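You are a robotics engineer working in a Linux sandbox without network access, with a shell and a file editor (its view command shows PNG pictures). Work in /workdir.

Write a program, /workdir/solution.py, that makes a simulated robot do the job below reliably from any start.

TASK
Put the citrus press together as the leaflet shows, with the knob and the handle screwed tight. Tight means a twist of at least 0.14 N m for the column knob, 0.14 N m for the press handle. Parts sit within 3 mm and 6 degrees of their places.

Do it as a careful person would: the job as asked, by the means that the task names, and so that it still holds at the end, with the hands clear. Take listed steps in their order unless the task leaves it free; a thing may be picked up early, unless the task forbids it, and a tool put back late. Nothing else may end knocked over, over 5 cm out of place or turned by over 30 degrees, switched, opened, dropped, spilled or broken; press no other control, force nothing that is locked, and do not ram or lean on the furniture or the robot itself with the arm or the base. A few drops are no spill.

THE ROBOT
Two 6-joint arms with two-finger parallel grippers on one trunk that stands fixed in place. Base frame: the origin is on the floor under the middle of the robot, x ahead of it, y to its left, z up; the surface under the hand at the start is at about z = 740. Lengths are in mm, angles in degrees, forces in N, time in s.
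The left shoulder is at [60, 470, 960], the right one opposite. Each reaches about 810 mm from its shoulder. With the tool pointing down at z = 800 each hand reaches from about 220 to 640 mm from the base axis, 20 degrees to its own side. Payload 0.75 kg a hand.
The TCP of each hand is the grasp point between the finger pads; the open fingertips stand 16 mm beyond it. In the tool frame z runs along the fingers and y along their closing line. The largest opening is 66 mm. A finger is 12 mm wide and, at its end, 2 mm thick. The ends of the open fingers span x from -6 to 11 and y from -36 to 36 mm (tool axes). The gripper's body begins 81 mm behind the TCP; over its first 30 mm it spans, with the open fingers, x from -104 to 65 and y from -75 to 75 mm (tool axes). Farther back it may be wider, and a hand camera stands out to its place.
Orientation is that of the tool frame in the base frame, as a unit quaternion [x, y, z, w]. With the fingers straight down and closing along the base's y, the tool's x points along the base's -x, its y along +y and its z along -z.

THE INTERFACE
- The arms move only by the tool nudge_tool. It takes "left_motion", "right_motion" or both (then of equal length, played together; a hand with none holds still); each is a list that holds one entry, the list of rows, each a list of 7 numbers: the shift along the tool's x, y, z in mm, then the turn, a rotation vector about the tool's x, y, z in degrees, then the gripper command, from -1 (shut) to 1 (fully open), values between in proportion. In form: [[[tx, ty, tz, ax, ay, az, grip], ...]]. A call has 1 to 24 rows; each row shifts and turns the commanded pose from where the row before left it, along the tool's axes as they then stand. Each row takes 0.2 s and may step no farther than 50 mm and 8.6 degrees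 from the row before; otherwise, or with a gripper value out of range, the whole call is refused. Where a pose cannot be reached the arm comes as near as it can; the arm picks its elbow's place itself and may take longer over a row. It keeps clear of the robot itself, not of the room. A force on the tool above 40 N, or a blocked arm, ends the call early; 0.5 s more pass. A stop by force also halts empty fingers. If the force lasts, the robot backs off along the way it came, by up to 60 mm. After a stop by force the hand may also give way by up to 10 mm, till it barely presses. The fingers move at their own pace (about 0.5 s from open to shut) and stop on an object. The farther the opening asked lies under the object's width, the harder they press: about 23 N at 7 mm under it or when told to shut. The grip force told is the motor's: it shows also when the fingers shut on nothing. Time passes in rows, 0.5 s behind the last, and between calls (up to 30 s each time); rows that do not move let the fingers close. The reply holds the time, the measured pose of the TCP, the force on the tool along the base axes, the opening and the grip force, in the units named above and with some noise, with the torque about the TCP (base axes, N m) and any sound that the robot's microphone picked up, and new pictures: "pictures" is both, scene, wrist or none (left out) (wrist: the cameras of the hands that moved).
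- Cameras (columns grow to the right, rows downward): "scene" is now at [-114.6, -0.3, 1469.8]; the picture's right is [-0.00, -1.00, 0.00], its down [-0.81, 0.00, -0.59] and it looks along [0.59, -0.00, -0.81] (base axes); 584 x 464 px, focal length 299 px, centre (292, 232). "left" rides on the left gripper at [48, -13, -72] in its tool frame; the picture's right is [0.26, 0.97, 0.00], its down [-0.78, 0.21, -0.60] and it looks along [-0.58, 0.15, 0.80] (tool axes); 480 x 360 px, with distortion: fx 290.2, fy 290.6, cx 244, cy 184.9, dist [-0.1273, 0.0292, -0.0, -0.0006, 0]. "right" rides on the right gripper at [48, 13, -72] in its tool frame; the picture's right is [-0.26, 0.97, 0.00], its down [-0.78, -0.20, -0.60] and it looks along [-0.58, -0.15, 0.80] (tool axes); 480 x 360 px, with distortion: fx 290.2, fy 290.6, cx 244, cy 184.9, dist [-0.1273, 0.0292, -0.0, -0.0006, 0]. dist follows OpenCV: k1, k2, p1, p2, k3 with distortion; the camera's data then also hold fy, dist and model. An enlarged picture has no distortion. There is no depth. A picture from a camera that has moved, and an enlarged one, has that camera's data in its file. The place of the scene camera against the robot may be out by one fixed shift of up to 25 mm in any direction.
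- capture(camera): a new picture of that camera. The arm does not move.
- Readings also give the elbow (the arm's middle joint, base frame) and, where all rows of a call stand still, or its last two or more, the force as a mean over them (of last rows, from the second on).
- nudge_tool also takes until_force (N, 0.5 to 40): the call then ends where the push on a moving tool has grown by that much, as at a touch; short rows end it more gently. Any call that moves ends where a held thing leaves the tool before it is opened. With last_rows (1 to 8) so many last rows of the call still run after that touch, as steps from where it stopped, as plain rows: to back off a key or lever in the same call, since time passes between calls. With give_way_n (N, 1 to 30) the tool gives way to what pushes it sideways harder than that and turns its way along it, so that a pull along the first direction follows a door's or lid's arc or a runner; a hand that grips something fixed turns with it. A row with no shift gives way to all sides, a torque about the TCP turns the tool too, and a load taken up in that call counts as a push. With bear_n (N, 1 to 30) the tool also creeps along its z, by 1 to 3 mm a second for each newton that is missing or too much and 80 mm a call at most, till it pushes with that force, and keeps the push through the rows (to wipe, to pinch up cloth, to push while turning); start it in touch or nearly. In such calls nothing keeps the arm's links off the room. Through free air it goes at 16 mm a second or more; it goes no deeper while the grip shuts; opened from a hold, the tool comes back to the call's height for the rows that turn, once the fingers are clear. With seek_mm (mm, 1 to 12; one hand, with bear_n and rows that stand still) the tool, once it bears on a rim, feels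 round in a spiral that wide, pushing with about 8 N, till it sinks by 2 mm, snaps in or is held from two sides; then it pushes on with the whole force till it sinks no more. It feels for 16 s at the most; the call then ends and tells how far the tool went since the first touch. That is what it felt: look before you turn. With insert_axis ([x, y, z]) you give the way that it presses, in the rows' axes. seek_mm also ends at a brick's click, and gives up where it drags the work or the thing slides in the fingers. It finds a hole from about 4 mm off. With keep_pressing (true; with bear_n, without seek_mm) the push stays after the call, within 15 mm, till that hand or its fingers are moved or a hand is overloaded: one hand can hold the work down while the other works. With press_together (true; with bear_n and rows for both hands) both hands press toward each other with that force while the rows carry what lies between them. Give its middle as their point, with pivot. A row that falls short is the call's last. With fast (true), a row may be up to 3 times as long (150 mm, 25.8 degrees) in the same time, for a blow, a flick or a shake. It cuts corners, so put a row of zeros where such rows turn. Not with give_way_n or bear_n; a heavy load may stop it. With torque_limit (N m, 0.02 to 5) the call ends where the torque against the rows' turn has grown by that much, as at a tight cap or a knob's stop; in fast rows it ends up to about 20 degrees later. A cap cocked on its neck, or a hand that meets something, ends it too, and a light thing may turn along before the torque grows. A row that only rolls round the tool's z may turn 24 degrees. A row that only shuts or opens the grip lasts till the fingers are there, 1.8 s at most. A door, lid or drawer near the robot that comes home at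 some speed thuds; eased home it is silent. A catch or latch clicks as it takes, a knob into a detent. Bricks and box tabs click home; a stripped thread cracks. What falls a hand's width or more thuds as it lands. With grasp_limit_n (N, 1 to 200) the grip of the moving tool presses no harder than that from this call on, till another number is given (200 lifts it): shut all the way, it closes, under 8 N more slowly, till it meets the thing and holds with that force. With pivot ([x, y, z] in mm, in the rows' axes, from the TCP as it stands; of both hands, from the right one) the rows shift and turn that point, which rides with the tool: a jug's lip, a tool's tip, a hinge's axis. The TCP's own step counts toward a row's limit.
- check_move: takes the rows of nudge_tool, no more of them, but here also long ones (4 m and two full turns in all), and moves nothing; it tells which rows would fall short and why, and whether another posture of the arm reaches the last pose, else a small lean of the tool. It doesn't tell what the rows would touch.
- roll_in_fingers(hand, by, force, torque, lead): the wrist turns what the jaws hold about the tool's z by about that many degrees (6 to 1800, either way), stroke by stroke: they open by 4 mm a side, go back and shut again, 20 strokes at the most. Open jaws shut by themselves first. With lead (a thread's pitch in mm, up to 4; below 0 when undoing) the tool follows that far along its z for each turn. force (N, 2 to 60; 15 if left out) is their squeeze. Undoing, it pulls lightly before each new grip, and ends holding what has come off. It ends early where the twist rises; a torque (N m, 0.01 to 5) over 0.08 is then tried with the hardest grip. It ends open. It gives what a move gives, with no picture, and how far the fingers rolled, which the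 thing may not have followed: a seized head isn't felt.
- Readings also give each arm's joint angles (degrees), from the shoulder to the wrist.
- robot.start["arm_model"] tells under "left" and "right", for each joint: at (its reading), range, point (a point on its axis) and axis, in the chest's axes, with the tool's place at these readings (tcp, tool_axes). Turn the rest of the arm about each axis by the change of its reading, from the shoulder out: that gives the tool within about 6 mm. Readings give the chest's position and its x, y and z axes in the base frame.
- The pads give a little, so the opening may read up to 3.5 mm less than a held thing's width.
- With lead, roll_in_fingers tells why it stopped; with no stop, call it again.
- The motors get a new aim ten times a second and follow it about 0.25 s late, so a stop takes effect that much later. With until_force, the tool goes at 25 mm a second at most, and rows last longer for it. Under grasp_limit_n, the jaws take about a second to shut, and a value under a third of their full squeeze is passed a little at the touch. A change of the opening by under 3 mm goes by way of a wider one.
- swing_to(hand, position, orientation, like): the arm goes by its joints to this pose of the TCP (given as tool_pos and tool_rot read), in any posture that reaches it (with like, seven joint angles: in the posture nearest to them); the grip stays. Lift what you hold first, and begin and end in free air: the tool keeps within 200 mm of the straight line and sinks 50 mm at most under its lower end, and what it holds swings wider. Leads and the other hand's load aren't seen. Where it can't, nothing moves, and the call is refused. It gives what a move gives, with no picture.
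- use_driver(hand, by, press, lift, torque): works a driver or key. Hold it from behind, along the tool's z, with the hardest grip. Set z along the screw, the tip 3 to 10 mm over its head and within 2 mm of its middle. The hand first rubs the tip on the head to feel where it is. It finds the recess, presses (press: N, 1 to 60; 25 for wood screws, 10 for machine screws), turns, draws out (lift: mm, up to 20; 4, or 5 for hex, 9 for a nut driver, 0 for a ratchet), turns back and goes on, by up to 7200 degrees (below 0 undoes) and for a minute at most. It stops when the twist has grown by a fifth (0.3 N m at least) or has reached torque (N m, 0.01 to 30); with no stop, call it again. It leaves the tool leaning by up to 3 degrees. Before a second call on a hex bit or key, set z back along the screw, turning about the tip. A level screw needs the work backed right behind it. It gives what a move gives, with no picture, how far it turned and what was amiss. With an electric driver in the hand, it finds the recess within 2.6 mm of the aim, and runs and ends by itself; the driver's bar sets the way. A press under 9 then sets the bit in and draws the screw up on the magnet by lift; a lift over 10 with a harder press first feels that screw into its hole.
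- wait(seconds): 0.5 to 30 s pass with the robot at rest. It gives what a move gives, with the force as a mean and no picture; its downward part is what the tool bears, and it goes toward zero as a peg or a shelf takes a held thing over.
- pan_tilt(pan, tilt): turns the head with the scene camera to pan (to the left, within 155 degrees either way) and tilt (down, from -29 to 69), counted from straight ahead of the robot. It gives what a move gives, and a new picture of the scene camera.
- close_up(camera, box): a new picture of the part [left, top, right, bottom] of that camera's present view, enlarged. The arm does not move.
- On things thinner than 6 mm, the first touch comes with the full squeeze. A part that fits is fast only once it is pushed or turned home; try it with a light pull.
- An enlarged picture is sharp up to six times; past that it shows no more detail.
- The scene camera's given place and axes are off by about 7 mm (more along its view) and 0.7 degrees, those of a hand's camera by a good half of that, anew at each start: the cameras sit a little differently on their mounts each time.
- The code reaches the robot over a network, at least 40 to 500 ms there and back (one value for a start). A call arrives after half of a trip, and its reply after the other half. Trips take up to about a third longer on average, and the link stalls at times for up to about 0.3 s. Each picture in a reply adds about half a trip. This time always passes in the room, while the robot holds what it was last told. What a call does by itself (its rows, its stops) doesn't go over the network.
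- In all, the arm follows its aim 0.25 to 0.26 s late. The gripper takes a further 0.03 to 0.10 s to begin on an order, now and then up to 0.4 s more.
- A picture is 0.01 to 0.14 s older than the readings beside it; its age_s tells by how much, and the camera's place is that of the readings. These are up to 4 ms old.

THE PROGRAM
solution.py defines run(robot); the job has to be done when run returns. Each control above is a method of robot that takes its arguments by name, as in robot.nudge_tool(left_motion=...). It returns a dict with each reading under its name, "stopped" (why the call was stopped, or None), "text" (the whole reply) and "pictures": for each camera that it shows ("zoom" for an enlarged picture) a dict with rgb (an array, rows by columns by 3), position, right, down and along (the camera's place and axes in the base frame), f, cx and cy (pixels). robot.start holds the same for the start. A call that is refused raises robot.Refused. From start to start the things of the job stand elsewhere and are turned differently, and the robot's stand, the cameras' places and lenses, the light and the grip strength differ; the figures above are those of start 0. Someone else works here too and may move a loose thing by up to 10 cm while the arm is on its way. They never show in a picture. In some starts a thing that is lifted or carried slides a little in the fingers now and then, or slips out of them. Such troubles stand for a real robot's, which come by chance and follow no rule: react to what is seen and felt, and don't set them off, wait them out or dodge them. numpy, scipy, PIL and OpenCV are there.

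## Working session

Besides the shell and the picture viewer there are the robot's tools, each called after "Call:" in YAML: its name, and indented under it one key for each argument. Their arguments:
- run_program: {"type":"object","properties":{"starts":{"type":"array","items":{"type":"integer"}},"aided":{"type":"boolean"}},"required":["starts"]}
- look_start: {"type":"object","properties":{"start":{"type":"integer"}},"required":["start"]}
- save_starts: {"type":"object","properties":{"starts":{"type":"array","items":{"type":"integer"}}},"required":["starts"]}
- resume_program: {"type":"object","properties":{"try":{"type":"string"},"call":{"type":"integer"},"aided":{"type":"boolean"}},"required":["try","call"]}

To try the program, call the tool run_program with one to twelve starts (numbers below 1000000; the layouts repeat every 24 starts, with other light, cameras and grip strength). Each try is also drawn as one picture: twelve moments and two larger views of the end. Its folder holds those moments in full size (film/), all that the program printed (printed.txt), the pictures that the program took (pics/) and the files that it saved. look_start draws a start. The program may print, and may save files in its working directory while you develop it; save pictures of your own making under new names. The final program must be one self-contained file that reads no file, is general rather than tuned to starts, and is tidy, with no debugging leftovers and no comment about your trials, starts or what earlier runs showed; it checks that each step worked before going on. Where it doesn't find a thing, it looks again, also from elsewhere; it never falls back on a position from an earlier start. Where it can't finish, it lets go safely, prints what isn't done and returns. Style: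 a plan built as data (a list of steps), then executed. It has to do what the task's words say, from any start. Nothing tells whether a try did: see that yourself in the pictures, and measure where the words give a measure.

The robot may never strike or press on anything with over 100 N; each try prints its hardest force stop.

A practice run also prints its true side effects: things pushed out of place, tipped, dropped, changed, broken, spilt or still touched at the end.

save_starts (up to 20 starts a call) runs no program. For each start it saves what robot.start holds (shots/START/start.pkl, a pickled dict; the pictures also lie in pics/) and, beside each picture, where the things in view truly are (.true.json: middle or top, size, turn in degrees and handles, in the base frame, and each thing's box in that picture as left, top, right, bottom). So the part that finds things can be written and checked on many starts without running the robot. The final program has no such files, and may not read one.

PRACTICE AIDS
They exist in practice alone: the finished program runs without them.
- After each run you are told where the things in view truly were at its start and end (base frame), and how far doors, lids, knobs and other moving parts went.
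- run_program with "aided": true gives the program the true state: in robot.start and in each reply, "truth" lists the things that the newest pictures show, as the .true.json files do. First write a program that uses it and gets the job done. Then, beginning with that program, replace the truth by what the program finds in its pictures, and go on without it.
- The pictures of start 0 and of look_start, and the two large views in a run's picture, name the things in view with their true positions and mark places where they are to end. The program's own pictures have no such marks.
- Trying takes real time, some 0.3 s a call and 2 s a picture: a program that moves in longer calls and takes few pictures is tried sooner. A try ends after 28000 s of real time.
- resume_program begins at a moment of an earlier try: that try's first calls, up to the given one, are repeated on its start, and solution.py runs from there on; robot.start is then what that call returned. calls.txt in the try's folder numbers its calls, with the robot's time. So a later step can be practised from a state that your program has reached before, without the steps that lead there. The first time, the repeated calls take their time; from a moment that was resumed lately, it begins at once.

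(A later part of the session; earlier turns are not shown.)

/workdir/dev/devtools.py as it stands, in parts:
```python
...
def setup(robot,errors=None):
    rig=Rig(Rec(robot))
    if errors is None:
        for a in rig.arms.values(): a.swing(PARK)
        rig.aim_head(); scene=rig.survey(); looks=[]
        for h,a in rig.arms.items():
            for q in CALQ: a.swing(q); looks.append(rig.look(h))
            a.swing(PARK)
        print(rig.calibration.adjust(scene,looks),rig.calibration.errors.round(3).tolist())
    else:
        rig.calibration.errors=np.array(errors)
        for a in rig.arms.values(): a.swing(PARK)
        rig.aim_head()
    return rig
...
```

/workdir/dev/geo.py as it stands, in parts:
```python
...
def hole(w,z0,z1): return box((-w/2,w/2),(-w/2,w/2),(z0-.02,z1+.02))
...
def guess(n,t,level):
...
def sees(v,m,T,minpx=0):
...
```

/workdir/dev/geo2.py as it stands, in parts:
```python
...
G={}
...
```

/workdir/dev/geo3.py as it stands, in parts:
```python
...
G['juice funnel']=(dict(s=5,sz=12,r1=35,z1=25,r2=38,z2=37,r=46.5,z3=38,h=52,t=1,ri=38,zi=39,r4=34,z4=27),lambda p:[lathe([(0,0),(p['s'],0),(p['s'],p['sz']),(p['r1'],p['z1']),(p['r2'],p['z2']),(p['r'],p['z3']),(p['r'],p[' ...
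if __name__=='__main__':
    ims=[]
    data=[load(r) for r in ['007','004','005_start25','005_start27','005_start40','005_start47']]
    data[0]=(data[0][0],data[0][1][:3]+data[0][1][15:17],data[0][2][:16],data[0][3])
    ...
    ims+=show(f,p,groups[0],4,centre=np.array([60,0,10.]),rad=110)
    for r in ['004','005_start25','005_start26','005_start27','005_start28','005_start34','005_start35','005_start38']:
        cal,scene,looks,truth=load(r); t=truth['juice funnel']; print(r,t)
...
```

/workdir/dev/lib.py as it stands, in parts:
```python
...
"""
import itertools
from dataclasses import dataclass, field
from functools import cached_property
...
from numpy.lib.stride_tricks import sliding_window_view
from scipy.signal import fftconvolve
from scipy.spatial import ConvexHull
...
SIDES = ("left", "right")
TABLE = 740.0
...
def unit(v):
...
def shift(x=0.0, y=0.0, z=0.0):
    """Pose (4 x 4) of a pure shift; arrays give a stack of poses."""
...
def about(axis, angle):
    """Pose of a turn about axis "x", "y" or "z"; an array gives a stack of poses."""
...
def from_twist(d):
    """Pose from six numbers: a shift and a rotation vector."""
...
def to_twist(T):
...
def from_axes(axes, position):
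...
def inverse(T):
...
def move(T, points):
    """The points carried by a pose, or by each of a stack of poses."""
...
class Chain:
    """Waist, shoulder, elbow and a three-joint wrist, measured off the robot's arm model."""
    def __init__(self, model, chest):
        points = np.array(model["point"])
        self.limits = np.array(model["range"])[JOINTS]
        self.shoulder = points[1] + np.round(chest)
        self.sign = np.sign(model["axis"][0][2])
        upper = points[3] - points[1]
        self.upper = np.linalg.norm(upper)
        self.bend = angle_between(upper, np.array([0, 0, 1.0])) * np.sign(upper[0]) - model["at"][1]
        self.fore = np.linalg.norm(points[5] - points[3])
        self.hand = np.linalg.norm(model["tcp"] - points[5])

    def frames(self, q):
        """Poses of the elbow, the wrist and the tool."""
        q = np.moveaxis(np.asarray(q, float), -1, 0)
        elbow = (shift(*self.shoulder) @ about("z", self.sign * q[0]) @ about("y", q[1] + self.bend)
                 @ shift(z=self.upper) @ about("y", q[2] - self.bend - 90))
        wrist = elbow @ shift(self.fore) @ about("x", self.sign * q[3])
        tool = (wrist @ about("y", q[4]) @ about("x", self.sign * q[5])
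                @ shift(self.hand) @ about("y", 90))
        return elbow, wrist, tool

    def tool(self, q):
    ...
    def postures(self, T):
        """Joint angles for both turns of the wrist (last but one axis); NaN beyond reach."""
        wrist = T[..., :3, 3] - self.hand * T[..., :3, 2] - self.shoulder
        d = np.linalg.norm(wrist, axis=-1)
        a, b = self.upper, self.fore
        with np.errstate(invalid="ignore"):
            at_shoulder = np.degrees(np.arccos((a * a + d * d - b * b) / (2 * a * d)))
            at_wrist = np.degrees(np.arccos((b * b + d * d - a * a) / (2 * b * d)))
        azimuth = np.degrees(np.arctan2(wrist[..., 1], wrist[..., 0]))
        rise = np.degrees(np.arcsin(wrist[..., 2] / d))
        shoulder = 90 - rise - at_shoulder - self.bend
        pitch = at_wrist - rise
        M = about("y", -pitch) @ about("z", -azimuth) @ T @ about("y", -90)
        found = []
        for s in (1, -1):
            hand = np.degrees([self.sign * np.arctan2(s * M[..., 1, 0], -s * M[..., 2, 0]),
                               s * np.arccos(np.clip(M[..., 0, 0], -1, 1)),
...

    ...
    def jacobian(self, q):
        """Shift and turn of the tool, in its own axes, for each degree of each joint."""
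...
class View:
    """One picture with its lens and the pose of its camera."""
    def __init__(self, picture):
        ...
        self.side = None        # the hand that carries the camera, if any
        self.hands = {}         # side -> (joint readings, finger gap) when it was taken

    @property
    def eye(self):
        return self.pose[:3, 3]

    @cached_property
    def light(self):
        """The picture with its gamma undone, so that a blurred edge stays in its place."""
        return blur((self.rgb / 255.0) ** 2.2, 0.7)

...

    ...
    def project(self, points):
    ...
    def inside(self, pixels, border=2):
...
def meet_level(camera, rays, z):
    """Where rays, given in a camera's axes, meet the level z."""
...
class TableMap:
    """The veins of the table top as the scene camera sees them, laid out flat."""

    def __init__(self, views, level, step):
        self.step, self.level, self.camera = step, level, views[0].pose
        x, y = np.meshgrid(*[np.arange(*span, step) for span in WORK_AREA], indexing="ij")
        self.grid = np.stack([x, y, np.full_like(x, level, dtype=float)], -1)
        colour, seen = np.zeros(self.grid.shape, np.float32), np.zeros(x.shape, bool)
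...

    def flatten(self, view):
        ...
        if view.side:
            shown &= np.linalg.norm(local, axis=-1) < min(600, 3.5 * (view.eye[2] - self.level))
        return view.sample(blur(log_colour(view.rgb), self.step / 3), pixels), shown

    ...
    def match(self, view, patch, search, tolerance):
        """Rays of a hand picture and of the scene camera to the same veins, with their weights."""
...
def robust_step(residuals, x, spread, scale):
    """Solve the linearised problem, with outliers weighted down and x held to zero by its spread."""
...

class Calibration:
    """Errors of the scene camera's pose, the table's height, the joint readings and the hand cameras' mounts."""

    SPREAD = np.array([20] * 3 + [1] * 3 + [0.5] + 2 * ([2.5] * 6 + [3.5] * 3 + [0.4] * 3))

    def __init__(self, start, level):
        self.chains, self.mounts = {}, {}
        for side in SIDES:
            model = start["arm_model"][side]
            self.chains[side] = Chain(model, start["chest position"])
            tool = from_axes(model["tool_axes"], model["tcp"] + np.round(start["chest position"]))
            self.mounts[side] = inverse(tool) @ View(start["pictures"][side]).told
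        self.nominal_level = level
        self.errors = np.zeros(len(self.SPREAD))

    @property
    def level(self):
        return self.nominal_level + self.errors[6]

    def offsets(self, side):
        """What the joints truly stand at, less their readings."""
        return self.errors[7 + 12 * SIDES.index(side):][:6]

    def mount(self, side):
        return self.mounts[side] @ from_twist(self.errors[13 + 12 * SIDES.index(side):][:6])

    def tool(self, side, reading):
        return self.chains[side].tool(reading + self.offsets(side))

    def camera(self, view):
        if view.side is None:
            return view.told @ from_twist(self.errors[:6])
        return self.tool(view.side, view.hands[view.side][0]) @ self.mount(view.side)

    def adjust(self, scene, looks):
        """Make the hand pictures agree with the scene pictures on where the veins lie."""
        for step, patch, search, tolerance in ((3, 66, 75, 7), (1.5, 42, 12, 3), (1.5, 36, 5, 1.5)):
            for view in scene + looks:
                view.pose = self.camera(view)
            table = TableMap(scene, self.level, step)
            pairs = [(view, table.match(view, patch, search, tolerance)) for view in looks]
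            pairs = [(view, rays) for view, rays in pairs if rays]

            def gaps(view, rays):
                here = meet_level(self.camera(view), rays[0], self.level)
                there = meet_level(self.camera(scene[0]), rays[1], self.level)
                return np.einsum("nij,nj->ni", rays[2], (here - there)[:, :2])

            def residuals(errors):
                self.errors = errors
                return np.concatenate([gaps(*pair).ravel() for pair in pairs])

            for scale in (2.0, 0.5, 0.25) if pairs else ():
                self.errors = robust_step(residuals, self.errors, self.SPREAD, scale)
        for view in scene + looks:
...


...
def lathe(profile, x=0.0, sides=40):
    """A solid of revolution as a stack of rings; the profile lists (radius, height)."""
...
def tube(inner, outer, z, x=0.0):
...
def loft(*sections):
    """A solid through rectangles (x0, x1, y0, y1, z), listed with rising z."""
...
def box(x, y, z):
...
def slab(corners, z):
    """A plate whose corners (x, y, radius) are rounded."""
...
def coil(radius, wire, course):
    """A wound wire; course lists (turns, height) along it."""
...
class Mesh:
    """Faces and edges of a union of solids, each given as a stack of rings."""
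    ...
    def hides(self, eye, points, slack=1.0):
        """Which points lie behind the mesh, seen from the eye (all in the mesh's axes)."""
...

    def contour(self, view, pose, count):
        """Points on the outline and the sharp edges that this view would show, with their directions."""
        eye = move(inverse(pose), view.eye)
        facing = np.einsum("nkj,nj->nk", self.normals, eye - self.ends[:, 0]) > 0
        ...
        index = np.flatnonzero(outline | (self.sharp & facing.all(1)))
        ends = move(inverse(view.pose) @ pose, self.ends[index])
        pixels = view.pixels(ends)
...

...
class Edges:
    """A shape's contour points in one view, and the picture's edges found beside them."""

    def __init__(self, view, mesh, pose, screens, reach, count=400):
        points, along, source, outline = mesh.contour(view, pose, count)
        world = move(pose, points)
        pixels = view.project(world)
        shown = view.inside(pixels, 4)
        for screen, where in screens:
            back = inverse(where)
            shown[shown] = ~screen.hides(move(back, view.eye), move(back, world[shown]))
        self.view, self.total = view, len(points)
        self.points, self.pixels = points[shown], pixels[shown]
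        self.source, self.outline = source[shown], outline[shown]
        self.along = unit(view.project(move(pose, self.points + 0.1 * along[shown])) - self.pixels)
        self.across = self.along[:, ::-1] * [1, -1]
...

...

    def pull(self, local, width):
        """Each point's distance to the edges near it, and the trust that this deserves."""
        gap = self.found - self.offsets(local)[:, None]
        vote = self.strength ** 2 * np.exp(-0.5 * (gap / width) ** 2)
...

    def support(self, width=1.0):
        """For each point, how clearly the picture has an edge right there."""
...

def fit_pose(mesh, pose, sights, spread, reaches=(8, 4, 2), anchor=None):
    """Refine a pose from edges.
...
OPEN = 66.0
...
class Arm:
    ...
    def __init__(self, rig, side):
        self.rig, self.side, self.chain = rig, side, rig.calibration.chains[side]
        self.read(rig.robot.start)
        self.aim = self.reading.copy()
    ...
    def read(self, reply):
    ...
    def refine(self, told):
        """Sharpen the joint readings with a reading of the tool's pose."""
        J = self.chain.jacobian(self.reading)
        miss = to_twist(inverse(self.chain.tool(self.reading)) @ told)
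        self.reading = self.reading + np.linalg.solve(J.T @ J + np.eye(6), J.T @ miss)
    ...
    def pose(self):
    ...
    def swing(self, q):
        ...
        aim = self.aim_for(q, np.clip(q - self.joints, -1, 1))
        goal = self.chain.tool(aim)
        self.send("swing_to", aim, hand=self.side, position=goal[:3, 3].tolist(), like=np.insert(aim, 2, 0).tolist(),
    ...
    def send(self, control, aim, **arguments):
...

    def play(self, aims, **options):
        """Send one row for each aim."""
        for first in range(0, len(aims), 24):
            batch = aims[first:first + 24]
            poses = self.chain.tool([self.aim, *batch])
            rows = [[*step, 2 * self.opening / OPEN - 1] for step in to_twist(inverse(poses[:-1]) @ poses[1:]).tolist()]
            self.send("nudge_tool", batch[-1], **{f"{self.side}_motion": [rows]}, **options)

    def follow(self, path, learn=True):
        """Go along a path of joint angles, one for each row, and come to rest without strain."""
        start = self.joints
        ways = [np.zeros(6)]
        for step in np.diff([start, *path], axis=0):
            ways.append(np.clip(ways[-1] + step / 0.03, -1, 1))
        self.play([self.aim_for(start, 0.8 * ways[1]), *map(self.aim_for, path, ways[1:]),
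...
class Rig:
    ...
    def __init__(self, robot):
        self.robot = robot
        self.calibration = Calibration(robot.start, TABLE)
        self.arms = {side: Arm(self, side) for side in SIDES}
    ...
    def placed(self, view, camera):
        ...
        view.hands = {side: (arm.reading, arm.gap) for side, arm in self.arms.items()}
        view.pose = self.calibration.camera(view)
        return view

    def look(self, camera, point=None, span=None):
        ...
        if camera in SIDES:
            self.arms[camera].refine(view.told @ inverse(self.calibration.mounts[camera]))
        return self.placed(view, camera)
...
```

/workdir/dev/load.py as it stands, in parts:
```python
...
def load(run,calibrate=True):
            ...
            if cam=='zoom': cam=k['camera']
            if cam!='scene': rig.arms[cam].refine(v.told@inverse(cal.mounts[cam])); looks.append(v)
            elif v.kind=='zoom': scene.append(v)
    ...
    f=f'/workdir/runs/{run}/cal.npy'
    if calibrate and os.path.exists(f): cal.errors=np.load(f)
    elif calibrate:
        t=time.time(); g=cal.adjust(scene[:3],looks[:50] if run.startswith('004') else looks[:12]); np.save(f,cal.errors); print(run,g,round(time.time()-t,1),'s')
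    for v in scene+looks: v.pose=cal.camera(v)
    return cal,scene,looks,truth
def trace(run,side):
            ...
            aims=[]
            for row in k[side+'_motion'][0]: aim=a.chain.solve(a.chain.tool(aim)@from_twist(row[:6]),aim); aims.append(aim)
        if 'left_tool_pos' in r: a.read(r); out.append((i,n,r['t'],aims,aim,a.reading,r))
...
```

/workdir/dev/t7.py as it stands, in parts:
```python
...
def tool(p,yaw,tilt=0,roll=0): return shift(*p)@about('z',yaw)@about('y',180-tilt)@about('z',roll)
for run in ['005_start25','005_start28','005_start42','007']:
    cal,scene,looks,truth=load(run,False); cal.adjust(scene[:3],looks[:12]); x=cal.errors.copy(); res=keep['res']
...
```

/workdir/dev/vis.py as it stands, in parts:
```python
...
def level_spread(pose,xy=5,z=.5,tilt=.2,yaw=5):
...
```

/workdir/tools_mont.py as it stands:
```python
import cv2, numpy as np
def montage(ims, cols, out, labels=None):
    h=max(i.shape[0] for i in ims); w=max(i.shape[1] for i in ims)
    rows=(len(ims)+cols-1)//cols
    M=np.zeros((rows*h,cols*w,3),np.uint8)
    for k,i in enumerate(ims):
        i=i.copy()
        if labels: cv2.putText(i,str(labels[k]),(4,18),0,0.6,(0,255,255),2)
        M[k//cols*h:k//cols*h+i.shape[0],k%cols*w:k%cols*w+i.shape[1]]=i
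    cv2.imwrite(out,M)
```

```bash
cd /workdir/dev; cat > t8.py <<'E'
from geo3 import *
import lib
out={}
for r in ['007','004','005_start25','005_start26','005_start27','005_start28','005_start34','005_start35','005_start38','005_start40','005_start42','005_start47']:
    cal,scene,looks,truth=load(r); scene=scene[:3]; looks=looks[:12] if r!='004' else looks
    table=TableMap(scene,cal.level,1.5); pairs=[(v.side,v.hands[v.side][0],table.match(v,36,5,1.5)) for v in looks]; pairs=[p for p in pairs if p[2]]
    obj=[]
    for n in ['spacer sleeve','strainer cone','drying ring','juice cup','peg board']:
        if n not in truth: continue
        p,f=G[n]; m=Mesh(f(p)); T=guess(n,truth[n],cal.level); vs=[v for v in scene if sees(v,m,T)]
        T2,_=fit_pose(m,T,[(v,np.eye(4),[]) for v in vs],level_spread(T,z=.05,tilt=.05),(14,8,5,3)); obj.append((move(inverse(scene[0].pose),T2[:3,3]),T[:2,3]))
    out[r]=(cal.errors,cal.chains,cal.mounts,scene[0].told,pairs,obj)
pickle.dump(out,open('/workdir/tmp/pairs.pkl','wb'))
E
python t8.py; cat > t9.py <<'E'
from load import *
import copy
D=pickle.load(open('/workdir/tmp/pairs.pkl','rb'))
def weight(ch,q):
    e,w,t=ch.frames(q+np.eye(7,6)*.01); U=9.81e-3*(.81*e[:,2,3]+.58*w[:,2,3]+.85*move(t,[-19,0,-91])[:,2]); return (U[:6]-U[6])/np.radians(.01)
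EXT=dict(base=[5,5,5,.5,.5],link=[2,2,2],flex=[.2,.2,1,1,1],gain=[.02]*6,lens=[.01,.01,.01])
def solve(run,ext,show=True):
    e0,chains,mounts,told,pairs,obj=D[run]; sp=np.r_[Calibration.SPREAD,np.tile(np.concatenate([EXT[k] for k in ext]) if ext else [],2)]; n=(len(sp)-31)//2
    W=[weight(chains[s],q) for s,q,_ in pairs]
    def res(x):
        o=[]; S=told@from_twist(x[:6]); lv=740+x[6]
        for (s,q,rays),w in zip(pairs,W):
            i=SIDES.index(s); p=x[7+12*i:][:12]; y=x[31+n*i:][:n]; ch=copy.copy(chains[s]); q=q+p[:6]; B=np.eye(4); ry=rays[0]
            for k in ext:
                z,y=y[:len(EXT[k])],y[len(EXT[k]):]
                if k=='base': B=shift(*ch.shoulder)@from_twist([*z,0])@shift(*-ch.shoulder)
                if k=='link': ch.upper+=z[0]; ch.fore+=z[1]; ch.hand+=z[2]
                if k=='flex': q=q+np.r_[0,z]*w
                if k=='gain': q=q+z*(q-[25,10,110,0,60,0])
                if k=='lens': ry=ry/ry[:,2:]; r2=(ry[:,:2]**2).sum(1); ry=ry*np.c_[1+z[0]+z[2]*r2,1+z[0]+z[1]+z[2]*r2,np.ones(len(r2))]
            C=B@ch.tool(q)@mounts[s]@from_twist(p[6:])
            o.append(np.einsum('nij,nj->ni',rays[2],(meet_level(C,ry,lv)-meet_level(S,rays[1],lv))[:,:2]).ravel())
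        return np.concatenate(o)
    x=np.r_[e0,np.zeros(2*n)]
    for _ in range(2): x=robust_step(res,x,sp,.25)
    r=res(x); S=told@from_twist(x[:6]); d=np.array([meet_level(S,a,740+x[6])[:2]-b for a,b in obj])
    return np.log1p((r/.25)**2).mean(),x,d
if __name__=='__main__':
  for run in ['004','005_start25','005_start28','005_start42']:
    for ext in ([],['base'],['link'],['flex'],['gain'],['lens']):
        c,x,d=solve(run,ext); print(run,ext,round(c,3),'lev',x[6].round(1),'d',d.mean(0),d.std(0),x[31:].round(3))
E
python t9.py
```

```text
004 [] 0.73 lev -1.5 d [0.63 1.19] [0.27 0.2 ] []
004 ['base'] 0.454 lev -0.1 d [0.77 1.92] [0.46 0.54] [-0.06  2.15  3.67  0.28 -0.05  0.89 -1.96  2.22  0.27  0.27]
004 ['link'] 0.649 lev -1.7 d [-1.02  2.46] [0.62 0.45] [-2.13 -1.56  1.16 -1.05 -0.15  1.27]
004 ['flex'] 0.61 lev 1.5 d [-0.38  1.94] [0.4  0.24] [-0.05  0.12  0.11  0.34 -1.4  -0.01 -0.1   0.22  0.36 -0.37]
004 ['gain'] 0.607 lev 0.9 d [-1.06  1.05] [0.37 0.44] [-0.  0. -0.  0.  0.  0.  0.  0. -0. -0.  0. -0.]
004 ['lens'] 0.725 lev -1.7 d [0.69 1.16] [0.27 0.2 ] [-0. -0. -0. -0. -0.  0.]
005_start25 [] 0.478 lev 2.5 d [-2.74 -1.25] [0.9  1.74] []
005_start25 ['base'] 0.263 lev 0.0 d [-3.03 -1.11] [0.62 1.09] [-1.66  0.46 -0.83  0.07  0.48  0.35 -1.01 -0.34  0.1   0.4 ]
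005_start25 ['link'] 0.403 lev 1.7 d [-3.6  -1.53] [1.03 2.  ] [-1.04  1.78  0.37 -1.8   0.71 -0.78]
005_start25 ['flex'] 0.358 lev 0.6 d [-3.43 -1.13] [0.95 1.78] [ 0.   -0.02 -0.37 -0.24 -0.04  0.01 -0.01 -0.22 -0.12  0.57]
005_start25 ['gain'] 0.301 lev 1.5 d [-3.82 -1.07] [0.97 1.92] [-0.   -0.01 -0.01 -0.   -0.   -0.    0.   -0.01 -0.01 -0.   -0.   -0.  ]
005_start25 ['lens'] 0.456 lev 2.5 d [-2.61 -1.15] [0.94 1.8 ] [-0.01  0.   -0.    0.   -0.    0.  ]
005_start28 [] 0.501 lev -1.7 d [ 1.43 -7.93] [1.49 1.86] []
005_start28 ['base'] 0.359 lev -0.0 d [ 1.54 -5.22] [1.1  1.28] [-1.64 -0.68  1.82  0.38  0.14  2.56  0.02  0.45 -0.16 -0.31]
005_start28 ['link'] 0.457 lev -2.4 d [ 1.78 -7.35] [1.45 1.8 ] [-0.94  1.65 -1.02  0.21  1.12  1.12]
005_start28 ['flex'] 0.348 lev -1.6 d [ 2.14 -8.03] [1.61 2.17] [ 0.06  0.28 -0.05 -0.5  -0.01  0.01  0.1   0.07  0.08 -0.55]
005_start28 ['gain'] 0.409 lev -1.5 d [ 1.39 -7.28] [1.42 2.14] [-0.    0.   -0.   -0.    0.   -0.   -0.    0.01  0.01  0.    0.   -0.  ]
005_start28 ['lens'] 0.471 lev -1.6 d [ 1.42 -8.23] [1.45 1.92] [ 0.   -0.   -0.    0.01  0.   -0.  ]
005_start42 [] 0.422 lev -0.6 d [-7.19  2.37] [0.37 0.33] []
005_start42 ['base'] 0.304 lev -0.0 d [-6.48  1.99] [0.45 0.34] [ 1.14  0.25  1.28  0.32  0.13  0.51 -0.08  1.54  0.17 -0.06]
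005_start42 ['link'] 0.333 lev -0.4 d [-7.89  4.24] [0.93 0.1 ] [-2.57 -1.07 -1.05  1.64 -0.19  1.25]
005_start42 ['flex'] 0.263 lev -0.5 d [-8.51  3.32] [0.43 0.67] [-0.04  0.06 -0.16 -0.18  0.16 -0.05 -0.23  0.01  0.59 -0.43]
005_start42 ['gain'] 0.275 lev -0.2 d [-8.08  3.75] [0.42 0.36] [-0.01 -0.   -0.01 -0.   -0.    0.    0.    0.    0.   -0.    0.01  0.  ]
005_start42 ['lens'] 0.4 lev -0.8 d [-7.07  2.05] [0.4  0.58] [ 0.  0. -0.  0.  0.  0.]
```

```bash
cd /workdir/dev; cat > t10.py <<'E'
from t9 import *
AX=[('z',0),('y',1),('y',2),('x',3),('y',4),('x',5)]
def fk(ch,q,geo):
    g=[from_twist(d) for d in geo]; s=ch.sign
    return (shift(*ch.shoulder)@g[0]@about('z',s*q[0])@g[1]@about('y',q[1]+ch.bend)@shift(z=ch.upper)@g[2]@about('y',q[2]-ch.bend-90)@shift(ch.fore)@g[3]@about('x',s*q[3])@g[4]@about('y',q[4])@g[5]@about('x',s*q[5])@shift(ch.hand)@about('y',90))
e0,chains,mounts,told,pairs,obj=D['004']
# per view free pose + information
S0=told@from_twist(e0[:6]); V=[]
for s,q,rays in pairs:
    i=SIDES.index(s); p=e0[7+12*i:][:12]; C=chains[s].tool(q+p[:6])@mounts[s]@from_twist(p[6:])
    def res(x): return np.einsum('nij,nj->ni',rays[2],(meet_level(C@from_twist(x[:6]),rays[0],740+e0[6]+x[12])-meet_level(S0@from_twist(x[6:12]),rays[1],740+e0[6]+x[12]))[:,:2]).ravel()
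    x=robust_step(res,np.zeros(13),np.r_[[20]*6,[1e-4]*7],.2); r=res(x); J=np.array([res(x+d)-r for d in .01*np.eye(13)])/.01; W=J/(1+(r/.2)**2)
    H=W@J.T/.3**2; w,U=np.linalg.eigh(H); V.append((s,q,C,x,(U*np.sqrt(w.clip(0))).T[-8:],weight(chains[s],q)))
EXT=dict(base=[5,5,5,.5,.5],link=[2,2,2],flex=[.2,.2,1,1,1],back=[.3]*5,gain=[.02]*6,sin=[.5]*12,sin2=[.3]*12,geo=[1,1,1,.3,.3,.3]*6)
def go(ext):
    sp=np.r_[Calibration.SPREAD,np.tile(np.concatenate([EXT[k] for k in ext]) if ext else [],2)]; n=(len(sp)-31)//2
    def res(x):
        o=[]; dS=to_twist(inverse(S0)@told@from_twist(x[:6]))
        for s,q,C0,x0,L,w in V:
            i=SIDES.index(s); p=x[7+12*i:][:12]; y=x[31+n*i:][:n]; ch=copy.copy(chains[s]); q0=q; q=q+p[:6]; geo=np.zeros((6,6))
            for k in ext:
                z,y=y[:len(EXT[k])],y[len(EXT[k]):]
                if k=='base': geo[0,:5]+=z
                if k=='geo': geo+=z.reshape(6,6)
                if k=='link': ch.upper+=z[0]; ch.fore+=z[1]; ch.hand+=z[2]
                if k=='flex': q=q+np.r_[0,z]*w
                if k=='back': q=q+np.r_[0,z]*np.tanh(w/.03)
                if k=='gain': q=q+z*(q0-[25,10,110,0,60,0])
                if k=='sin': q=q+z[:6]*np.sin(np.radians(q0))+z[6:]*np.cos(np.radians(q0))
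                if k=='sin2': q=q+z[:6]*np.sin(np.radians(2*q0))+z[6:]*np.cos(np.radians(2*q0))
            C=(fk(ch,q,geo) if geo.any() else ch.tool(q))@mounts[s]@from_twist(p[6:])
            o.append(L@(np.r_[to_twist(inverse(C0)@C),dS,x[6]-e0[6]]-x0))
        return .5*np.concatenate(o)
    x=np.r_[e0,np.zeros(2*n)]; x=robust_step(res,x,sp,3); r=res(x)*2
    S=told@from_twist(x[:6]); d=np.array([meet_level(S,a,740+x[6])[:2]-b for a,b in obj])
    print(ext,len(sp),'rms',r.std().round(2),np.median(np.abs(r)).round(2),'lev',x[6].round(1),'d',d.mean(0)); return x[31:].reshape(2,-1)
for ext in ([],['base'],['flex'],['back'],['gain'],['sin'],['geo'],['base','flex'],['base','gain'],['base','sin'],['base','link'],['geo','flex'],['geo','sin'],['base','flex','back']):
    y=go(ext)
    if ext in(['geo'],['geo','flex'],['base','flex'],['base','gain']): print(y.round(3))
E
time python t10.py
```

```text
[] 31 rms 5.38 1.38 lev -1.3 d [0.66 1.6 ]
['base'] 41 rms 2.97 1.09 lev -0.1 d [1.24 4.08]
['flex'] 41 rms 4.7 1.09 lev 2.2 d [-0.94  2.27]
['back'] 41 rms 5.38 1.31 lev -0.4 d [0.5  1.57]
['gain'] 43 rms 4.45 1.13 lev 1.4 d [-1.13  1.62]
['sin'] 55 rms 3.61 1.08 lev 0.9 d [-0.44  1.88]
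['geo'] 103 rms 2.51 0.96 lev -0.1 d [-0.56  2.58]
[[-0.07  0.89  0.54  0.14 -0.32 -0.    1.83  0.24  0.54 -0.16 -0.   -0.   -0.03  0.24 -1.63 -0.03  0.01  0.11 -0.95  0.24  0.09 -0.    0.06 -0.07 -0.95 -0.45  0.05
  -0.   -0.01  0.17  0.37 -0.45 -0.06  0.05 -0.01  0.02]
 [ 0.09 -0.89 -0.16  0.45  0.03 -0.01  2.15  0.44 -0.16 -0.12 -0.   -0.01 -0.02  0.44 -0.81 -0.06  0.01  0.04 -0.85  0.44  0.14  0.04  0.07  0.03 -0.85  0.07  0.05
   0.04 -0.01  0.05  0.41  0.07 -0.03 -0.02 -0.01  0.03]]
['base', 'flex'] 51 rms 2.8 0.86 lev -0.0 d [0.68 1.67]
[[ 0.46  1.72  1.75  0.15 -0.25 -0.   -0.03  0.02  0.24 -0.92]
 [ 0.3  -1.62  0.3   0.28  0.15  0.01 -0.1   0.21  0.24  0.13]]
['base', 'gain'] 53 rms 2.75 0.93 lev -0.0 d [0.2  1.49]
[[ 0.5   1.39  1.31  0.15 -0.25  0.    0.   -0.    0.    0.    0.  ]
 [ 0.26 -1.26  0.65  0.36  0.05  0.   -0.   -0.    0.    0.    0.  ]]
['base', 'sin'] 65 rms 2.53 0.83 lev -0.0 d [0.78 2.73]
['base', 'link'] 47 rms 2.98 1.06 lev -0.0 d [-0.4   4.15]
['geo', 'flex'] 113 rms 2.36 0.81 lev 0.2 d [-0.94  2.62]
[[ 0.02  0.8  -0.11  0.11 -0.29 -0.    0.97  0.21 -0.11 -0.06 -0.   -0.   -0.03  0.21 -1.54 -0.03  0.01  0.04 -0.75  0.21  0.22 -0.    0.11 -0.04 -0.75 -0.34 -0.6
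  -0.   -0.01  0.11  0.27 -0.34  0.64  0.05 -0.01  0.02 -0.01  0.01  0.09  0.24 -0.76]
 [ 0.01 -0.8  -0.51  0.36  0.16 -0.01  1.14  0.33 -0.51 -0.12 -0.   -0.01 -0.01  0.33 -0.43 -0.03  0.    0.09 -0.57  0.33 -0.11  0.04 -0.05  0.03 -0.57  0.28  0.2
   0.04 -0.01  0.02  0.29  0.28 -0.31 -0.02 -0.01 -0.01  0.   -0.06  0.33  0.26  0.4 ]]
['geo', 'sin'] 127 rms 2.06 0.79 lev -0.2 d [-0.17  2.48]
['base', 'flex', 'back'] 61 rms 2.54 0.8 lev -0.0 d [0.66 0.37]
real	0m35.368s
user	0m36.634s
sys	0m0.108s
```

```bash
cd /workdir && python - <<'E'
s=open('src/10_chain.py').read()
s=s.replace('''        self.shoulder = points[1] + np.round(chest)
''','''        self.root = shift(*(points[1] + np.round(chest)))
''').replace("(shift(*self.shoulder) @ about","(self.root @ about").replace('''        wrist = T[..., :3, 3] - self.hand * T[..., :3, 2] - self.shoulder
''','''        T = inverse(self.root) @ T
        wrist = T[..., :3, 3] - self.hand * T[..., :3, 2]
''')
open('src/10_chain.py','w').write(s)
s=open('src/20_view.py').read()
a=s.index('class Calibration:'); b=s.index('    def adjust(')
s=s[:a]+'''class Calibration:
    """Errors of the scene camera's pose and, for each arm, of its joint readings, its camera and its foot."""

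    SPREAD = np.array([20] * 3 + [1] * 3 + 2 * ([2.5] * 6 + [3.5] * 3 + [0.4] * 3 + [2] * 3 + [0.3] * 2))

    def __init__(self, start):
        self.told_chains, self.told_mounts = {}, {}
        for side in SIDES:
            model = start["arm_model"][side]
            self.told_chains[side] = Chain(model, start["chest position"])
            tool = from_axes(model["tool_axes"], model["tcp"] + np.round(start["chest position"]))
            self.told_mounts[side] = inverse(tool) @ View(start["pictures"][side]).told
        self.assume(np.zeros(len(self.SPREAD)))

    def assume(self, errors):
        self.errors, self.scene = errors, from_twist(errors[:6])
        self.offsets, self.mounts, self.chains = {}, {}, {}
        for side, own in zip(SIDES, errors[6:].reshape(2, -1)):
            self.offsets[side] = own[:6]
            self.mounts[side] = self.told_mounts[side] @ from_twist(own[6:12])
            self.chains[side] = copy.copy(self.told_chains[side])
            self.chains[side].root = self.told_chains[side].root @ from_twist([*own[12:], 0])

    def frames(self, view, side):
        """Poses of an arm's elbow, wrist and tool when the picture was taken."""
        return self.chains[side].frames(view.hands[side][0] + self.offsets[side])

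    def camera(self, view):
        if view.side is None:
            return view.told @ self.scene
        return self.frames(view, view.side)[2] @ self.mounts[view.side]

'''+s[b:]
s=s.replace("TableMap(scene, self.level, step)","TableMap(scene, step)").replace("rays[0], self.level)","rays[0], TABLE)").replace("rays[1], self.level)","rays[1], TABLE)")
s=s.replace("                self.errors = errors\n","                self.assume(errors)\n").replace("self.errors = robust_step(residuals, self.errors, self.SPREAD, scale)","self.assume(robust_step(residuals, self.errors, self.SPREAD, scale))")
s=s.replace("def __init__(self, views, level, step):\n        self.step, self.level, self.camera = step, level, views[0].pose","def __init__(self, views, step):\n        self.step, self.camera = step, views[0].pose").replace("np.full_like(x, level, dtype=float)","np.full(x.shape, TABLE)").replace("view.eye[2] - self.level","view.eye[2] - TABLE")
open('src/20_view.py','w').write(s)
s=open('src/00_head.py').read().replace("import itertools\n","import copy\nimport itertools\n")
open('src/00_head.py','w').write(s)
s=open('src/50_rig.py').read()
s=s.replace('''        self.rig, self.side, self.chain = rig, side, rig.calibration.chains[side]
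''','''        self.rig, self.side, self.told_chain = rig, side, rig.calibration.told_chains[side]
''').replace('''        J = self.chain.jacobian(self.reading)
        miss = to_twist(inverse(self.chain.tool(self.reading)) @ told)''','''        J = self.told_chain.jacobian(self.reading)
        miss = to_twist(inverse(self.told_chain.tool(self.reading)) @ told)''').replace('''    @property
    def offsets(self):
        return self.rig.calibration.offsets(self.side)
''','''    @property
    def chain(self):
        return self.rig.calibration.chains[self.side]

    @property
    def offsets(self):
        return self.rig.calibration.offsets[self.side]
''').replace("goal = self.chain.tool(aim)","goal = self.told_chain.tool(aim)").replace("Calibration(robot.start, TABLE)","Calibration(robot.start)").replace("self.calibration.mounts[camera]","self.calibration.told_mounts[camera]")
a=s.index("    def play("); b=s.index("    def follow(")
s=s[:a]+'''    def play(self, aims, **options):
        """Send one row for each aim, or more where the step is long."""
        steps = [self.aim]
        for aim in aims:
            twist = to_twist(inverse(self.told_chain.tool(steps[-1])) @ self.told_chain.tool(aim))
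            count = int(max(np.linalg.norm(twist[:3]) / 40, np.linalg.norm(twist[3:]) / 7.5)) + 1
            steps += list(np.linspace(steps[-1], aim, count + 1)[1:])
        poses = self.told_chain.tool(steps)
        rows = [[*row, 2 * self.opening / OPEN - 1] for row in to_twist(inverse(poses[:-1]) @ poses[1:]).tolist()]
        for batch in np.array_split(np.arange(len(rows)), (len(rows) + 23) // 24):
            self.send("nudge_tool", steps[batch[-1] + 1], **options,
                      **{f"{self.side}_motion": [[rows[k] for k in batch]]})

'''+s[b:]
open('src/50_rig.py','w').write(s)
s=open('dev/load.py').read()
s=s.replace("cal.mounts[cam]","cal.told_mounts[cam]").replace("cal.errors=np.load(f)","cal.assume(np.load(f))").replace("a.chain.solve(a.chain.tool(aim)","a.told_chain.solve(a.told_chain.tool(aim)").replace("looks[:12]); np.save","looks[:12 if run<'008' else 16]); np.save")
open('dev/load.py','w').write(s)
s=open('dev/devtools.py').read().replace("rig.calibration.errors=np.array(errors)","rig.calibration.assume(np.array(errors))")
open('dev/devtools.py','w').write(s)
E
cat > src/35_parts.py <<'E'
# ---------------------------------------------------------------- the press, the things round it and the arms

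SPAN = 95.0         # from the column's axis to that of the cup, the ring and the dome
COLUMN_TOP, STUD = 256.0, 12.0


def rod(radius, z, x=0.0):
    return lathe([(0, z[0]), (radius, z[0]), (radius, z[1]), (0, z[1])], x)


def hub(radius, height):
    """A round sleeve and its square hole."""
    return [rod(radius, (0, height)), box((-9.35, 9.35), (-9.35, 9.35), (-0.02, height + 0.02))]


def stud(z, x=0.0):
    return lathe([(0, z), (3.8, z), (3.8, z + STUD - 1.4), (2.6, z + STUD), (0, z + STUD)], x, 16)


SHAPES = {name: Mesh(solids) for name, solids in {
    "base": [slab([(-36.4, -49.4, 24), (156.4, -74.4, 39), (156.4, 74.4, 39), (-36.4, 49.4, 24)], (0.5, 15)),
             box((-8.8, 8.8), (-8.8, 8.8), (15, COLUMN_TOP)), stud(COLUMN_TOP), tube(28.5, 32, (15, 17.5), SPAN)],
    "sleeve": hub(18, 90),
    "cup": [lathe([(0, 0), (26, 0), (29, 56), (28.4, 56), (25.4, 0.8), (0, 0.8)])],
    "bracket": [*hub(21, 28), tube(40, 48, (0, 10), SPAN), box((17, 50), (-10.8, 10.8), (0.02, 9.8))],
    "funnel": [lathe([(5, 0), (6, 0), (6, 9.6), (37, 23.8), (38.6, 35.8), (46, 35.8), (46, 52), (45.6, 52),
                      (45.6, 36.2), (38.1, 36.2), (36.5, 24), (5, 10), (5, 0)])],
    "strainer": [lathe([(0, 0), (41.7, 0), (41.7, 1), (24.2, 1), (23.2, 12), (19.3, 23), (12.8, 34), (5.4, 40.8),
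                        (0, 43)])],
    "spring": [coil(16.3, 1.7, [(0, 1.7), (9, 73.3)])],
    "head": [*hub(21, 44), box((17, 107.8), (-11, 11), (30.5, 43.6)), stud(43.6, 85),
             lathe([(0, 0), (40, 0), (37.5, 10), (31.7, 19), (22.4, 27), (12, 31.5), (0, 33)], SPAN)],
    "knob": [lathe([(0, 0), (12, 0), (12, 15.5), (16.5, 15.5), (16.5, 29), (0, 29)])],
    "handle": [lathe([(0, 0), (8.8, 0), (9.1, 12), (7.6, 20.5), (12.3, 40.5), (13.4, 85), (13, 90), (11.3, 93.6),
                      (7.5, 96.5), (0, 98)])],
    "drying ring": [tube(40.4, 49, (0, 40))],
    "peg board": [box((-64.5, 64.5), (-35, 35), (0, 11.5)), rod(3.4, (11.5, 22), -35), rod(3.4, (11.5, 22), 35)],
}.items()}


def finger(sign):
    """One finger of two struts; y counts from the face of its tip."""
    sections = [((-22, -18), (20, 24), (7, 27), -63), ((-27.3, -18), (21, 28.5), (6.5, 27), -57),
                ((-26, -16), (15, 27), (5.8, 26.5), -50), ((-20.5, -11.5), (9.5, 18.5), (4.5, 24), -38),
                ((-7.6, 2), (2, 12), (1.3, 8), -4.5), ((-1.5, 3.5), (3.5, 8.5), (-0.5, 1.5), 13.5)]
    struts = [loft(*[(*xs[k], *sorted(sign * np.array(y)), z) for *xs, y, z in sections]) for k in (0, 1)]
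    return Mesh([*struts, box((-20, 20), sorted((7 * sign, 27 * sign)), (-79, -60))])


FINGERS = {sign: finger(sign) for sign in (1, -1)}
PALM = Mesh([box((-19, 19), (-75, 75), (-100, -79)), box((-32, 32), (-60, 60), (-104, -100)),
             box((-40, 13), (-19, 19), (-137, -88)), box((-66, -40), (-13, 13), (-137, -118)),
             loft((-102, -96, -24, 24, -96), (-111, -61, -24, 24, -114), (-115, -63, -24, 24, -122),
                  (-80, -70, -24, 24, -142)),
             box((19, 65), (-26, 26), (-97, -73)),
             lathe([(0, -235), (38, -215), (38, -137), (0, -137)], sides=12)])
FOREARM = Mesh([move(about("y", 90), lathe([(0, -30), (40, -20), (40, 40), (24, 60), (24, 160), (38, 190),
                                            (38, 300), (0, 300)], sides=10))])


def arm_pieces(frames, gap):
    """Meshes and poses of an arm's fingers, palm and forearm."""
    elbow, _, tool = frames
    return [*[(FINGERS[sign], tool @ shift(y=sign * gap / 2)) for sign in (1, -1)], (PALM, tool), (FOREARM, elbow)]
E
python - <<'E'
s=open('/workdir/src/40_fit.py').read()
a=s.index('def fit_pose(')
s=s[:a]+'''@dataclass(eq=False)
class Thing:
    """A shape and its pose: in the base frame, or in the tool frame of the arm that holds it."""

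    name: str
    pose: np.ndarray
    holder: str = None

    @property
    def mesh(self):
        return SHAPES[self.name]

    def frame(self, view):
        return np.eye(4) if self.holder is None else view.frames[self.holder][2]

    def where(self, view):
        return self.frame(view) @ self.pose


def screens(view, things):
    """Meshes and poses of all that may hide something in this view."""
    found = [(thing.mesh, thing.where(view)) for thing in things]
    for side, frames in view.frames.items():
        found += arm_pieces(frames, view.hands[side][1])[:2 if side == view.side else 4]
    return found


def doubt(pose, aside, up, lean, turn):
    """How far a pose may be off, sideways and upward in the room, as a matrix that gives twists."""
    return np.kron(np.eye(2), pose[:3, :3].T) @ np.diag([aside, aside, up, lean, lean, turn])


def fit(doubts, views, others=(), reaches=(8, 4, 2), count=400):
    """Move things, each as far as its doubt allows, till their contours lie on the pictures' edges.

    Each camera may give a little too, so that what one picture shows side by side is measured
    more finely than the calibration would allow. Returns each thing's edges in each view.
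    """
    things = list(doubts)
    cameras = [view.pose for view in views]
    give = [np.diag([1.0] * 3 + [0.15] * 3 if view.side else [1.0] * 3 + [0.03] * 3) for view in views]
    prior = 4 * np.linalg.inv(block_diag(*[d @ d.T for d in [*doubts.values(), *give]]))
    anchors = inverse(np.array([thing.pose for thing in things] + cameras))
    probes = np.array([from_twist(d) for d in 0.01 * np.eye(6)])

    def find_edges(reach):
        return {(i, j): Edges(view, cameras[j], thing.mesh, thing.where(view),
                              screens(view, {*things, *others} - {thing}), reach, count)
                for i, thing in enumerate(things) for j, view in enumerate(views)}

    for reach in reaches:
        found = {key: edges for key, edges in find_edges(reach).items() if len(edges.points)}
        for width in np.geomspace(0.7 * reach, max(0.6, 0.2 * reach), 5):
            known = prior.copy()
            drive = -prior @ to_twist(anchors @ [*[thing.pose for thing in things], *cameras]).ravel()
            for (i, j), edges in found.items():
                seen = inverse(cameras[j]) @ things[i].where(views[j])
                offsets = edges.offsets(move(np.concatenate([[seen], seen @ probes, inverse(probes) @ seen]), edges.points))
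                gap, trust = edges.pull(offsets[0], width)
                slope = (offsets[1:] - offsets[0]) / 0.01
                weighted = slope * trust / (0.7 + 0.5 * width) ** 2
                index = np.r_[6 * i + np.arange(6), 6 * (len(things) + j) + np.arange(6)]
                known[np.ix_(index, index)] += weighted @ slope.T
                drive[index] += weighted @ gap
            steps = [from_twist(step) for step in np.linalg.solve(known, drive).reshape(-1, 6)]
            for thing, step in zip(things, steps):
                thing.pose = thing.pose @ step
            cameras = [camera @ step for camera, step in zip(cameras, steps[len(things):])]
    found = find_edges(reaches[-1])
    return {thing: [found[i, j] for j in range(len(views))] for i, thing in enumerate(things)}
'''
s=s.replace('''    def __init__(self, view, mesh, pose, screens, reach, count=400):
        points, along, source, outline = mesh.contour(view, pose, count)
        world = move(pose, points)
        pixels = view.project(world)
        shown = view.inside(pixels, 4)
        for screen, where in screens:
            back = inverse(where)
            shown[shown] = ~screen.hides(move(back, view.eye), move(back, world[shown]))
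''','''    def __init__(self, view, camera, mesh, pose, screens, reach, count):
        self.seen = inverse(camera) @ pose
        points, along, source, outline = mesh.contour(view, self.seen, count)
        pixels = view.pixels(move(self.seen, points))
        shown = view.inside(pixels, 4)
        for screen, where in screens:
            back = inverse(where)
            shown[shown] = ~screen.hides(move(back, camera[:3, 3]), move(back @ pose, points[shown]))
''').replace("unit(view.project(move(pose, self.points + 0.1 * along[shown])) - self.pixels)","unit(view.pixels(move(self.seen, self.points + 0.1 * along[shown])) - self.pixels)")
s=s.replace('''    def pull(self, local, width):''','''    def pull(self, offsets, width):''').replace("self.found - self.offsets(local)[:, None]","self.found - offsets[:, None]")
open('/workdir/src/40_fit.py','w').write(s)
s=open('/workdir/src/30_shape.py').read()
s=s.replace('''    def contour(self, view, pose, count):
        """Points on the outline and the sharp edges that this view would show, with their directions."""
        eye = move(inverse(pose), view.eye)''','''    def contour(self, view, seen, count):
        """Points on the outline and the sharp edges, with their directions; seen is the pose in the camera's axes."""
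        eye = inverse(seen)[:3, 3]''').replace("ends = move(inverse(view.pose) @ pose, self.ends[index])","ends = move(seen, self.ends[index])")
open('/workdir/src/30_shape.py','w').write(s)
s=open('/workdir/src/00_head.py').read().replace("from scipy.signal","from scipy.linalg import block_diag\nfrom scipy.signal")
open('/workdir/src/00_head.py','w').write(s)
s=open('/workdir/src/20_view.py').read()
a=s.index("    def frames(self, view, side):"); b=s.index("    def adjust(")
s=s[:a]+'''    def camera(self, view):
        if view.side is None:
            return view.told @ self.scene
        return self.chains[view.side].tool(view.hands[view.side][0] + self.offsets[view.side]) @ self.mounts[view.side]

    def place(self, view):
        """Note in a view where its camera and the arms truly were."""
        view.pose = self.camera(view)
        view.frames = {side: self.chains[side].frames(view.hands[side][0] + self.offsets[side]) for side in SIDES}
        return view

'''+s[b:]
s=s.replace("                view.pose = self.camera(view)\n            table","                self.place(view)\n            table").replace("            view.pose = self.camera(view)\n        good","            self.place(view)\n        good")
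s=s.replace("        self.hands = {}         # side -> (joint readings, finger gap) when it was taken\n","        self.hands = {}         # side -> (joint readings, finger gap) when it was taken\n        self.frames = {}        # side -> poses of the elbow, the wrist and the tool then\n")
open('/workdir/src/20_view.py','w').write(s)
s=open('/workdir/src/50_rig.py').read()
s=s.replace("        view.pose = self.calibration.camera(view)\n        return view","        return self.calibration.place(view)")
open('/workdir/src/50_rig.py','w').write(s)
s=open('/workdir/dev/load.py').read().replace("v.pose=cal.camera(v)","cal.place(v)")
open('/workdir/dev/load.py','w').write(s)
E
cat >> dev/devtools.py <<'E'
NAMES={'press base':'base','juice cup':'cup','spacer sleeve':'sleeve','ring bracket':'bracket','juice funnel':'funnel','strainer cone':'strainer','coil spring':'spring','press head':'head','column knob':'knob','press handle':'handle','drying ring':'drying ring','peg board':'peg board'}
def from_truth(tr):
    out={}
    for k,t in tr.items():
        if k not in NAMES: continue
        n=NAMES[k]; yaw=t['yaw']-(90 if n in('base','bracket','head','peg board') else 0)+(90 if n=='peg board' else 0)
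        out[n]=Thing(n,shift(*t['centre'])@about('z',yaw)@about('y',t.get('tilt',0))@shift(*-SHAPES[n].middle))
    return out
def draw(edges,size=460,gamma=.7,focus=None,pad=1.2):
    """edges: list of Edges in one view"""
    v=edges[0].view; P=np.concatenate([e.pixels for e in edges]) if focus is None else focus
    if len(P)<2: P=np.array([[0,0],v.size])
    c=(P.min(0)+P.max(0))/2; r=max((P.max(0)-P.min(0)).max()/2*pad,20); k=size/2/r; M=np.array([[k,0,size/2-k*c[0]],[0,k,size/2-k*c[1]]])
    im=cv2.warpAffine((255*(v.rgb[...,::-1]/255.)**gamma).astype(np.uint8),M,(size,size),flags=cv2.INTER_CUBIC)
    for e in edges:
        for p,ss in zip(e.pixels,e.support()): cv2.circle(im,tuple(np.round((M[:,:2]@p+M[:,2])*8).astype(int).tolist()),8,(0,255,255) if ss>.4 else (255,0,255),-1,cv2.LINE_AA,3)
    return im
def sheet(ims,cols,name):
    ims=list(ims)+[np.zeros_like(ims[0])]*(-len(ims)%cols); cv2.imwrite(name,np.vstack([np.hstack(ims[i:i+cols]) for i in range(0,len(ims),cols)]))
E
cat > build.sh <<'E'
#!/bin/bash
# usage: build.sh [experiment file]   -> solution.py ; always refreshes dev/lib.py
cd /workdir; cat src/*.py dev/devtools.py > dev/lib.py
if [ -n "$1" ]; then cat dev/lib.py "$1" > solution.py; else cat src/*.py > solution.py; fi
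E
for f in src/*.py; do tail -c2 $f | od -c | head -1; done | sort | uniq -c; sed -i -e :a -e '/^\n*$/{$d;N;ba' -e '}' src/*.py; for f in src/*.py; do printf '\n\n' >> $f; done; ./build.sh; rm runs/*/cal.npy; cd dev; cat > t2.py <<'E'
from load import *
cal,scene,looks,truth=load('007'); W=from_truth(truth); print(cal.errors)
ims=[]
vs=scene[:3]+scene[15:17]+looks[:18]
for n in ['base','sleeve','head','bracket','spring']:
    t=W[n]; T=t.pose; t0=time.time(); r=fit({t:doubt(T,5,.5,.1,5)},vs,W.values())[t]; print(n,to_twist(inverse(T)@t.pose),time.time()-t0)
    r.sort(key=lambda e:-len(e.points)*e.view.focal[0]/np.linalg.norm(move(e.seen,t.mesh.middle))); ims+=[draw([e]) for e in r[:4 if n in('base','spring') else 0]]
for v in [scene[3],scene[5],scene[11],looks[3]]:
    P=arm_pieces(v.frames['left'],66)[:2 if v.side else 4]; ims.append(draw([Edges(v,v.pose,m,T,[p for p in P if p[0] is not m],2,400) for m,T in P],focus=np.array([[60,0],[500,460]]),pad=1))
sheet(ims,4,'/workdir/tmp/a.png')
E
python t2.py
```

```text
      2 0000000   ]  \n
      1 0000000   }  \n
      4 0000000  \n  \n
007_start0 {'left': 6, 'right': 6} 7.6 s
[ 0.65 11.17 -8.73  0.8  -0.04  0.54 -0.17  0.47  0.55  0.04 -0.96 -3.26  1.63 -2.48  3.29 -0.05 -0.01  0.08 -0.04  2.49  2.35 -0.19 -0.62 -1.01  0.01  0.22  2.97 -0.86
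 -1.44  0.27 -3.45  4.39 -0.27 -0.45 -0.38  0.18 -2.48  3.25  0.25  0.13]
base [-1.7  -1.85  0.43 -0.03  0.04  0.03] 1.4300117492675781
sleeve [-2.96 -2.   -0.12 -0.01  0.05  2.01] 0.9339323043823242
head [-0.5  -4.13  0.72  0.01  0.04  0.34] 0.7452716827392578
bracket [-0.09 -3.58  0.5  -0.04  0.01  0.42] 0.8740990161895752
spring [-1.56  2.6  -0.29 -0.    0.01  2.91] 1.1419258117675781
```

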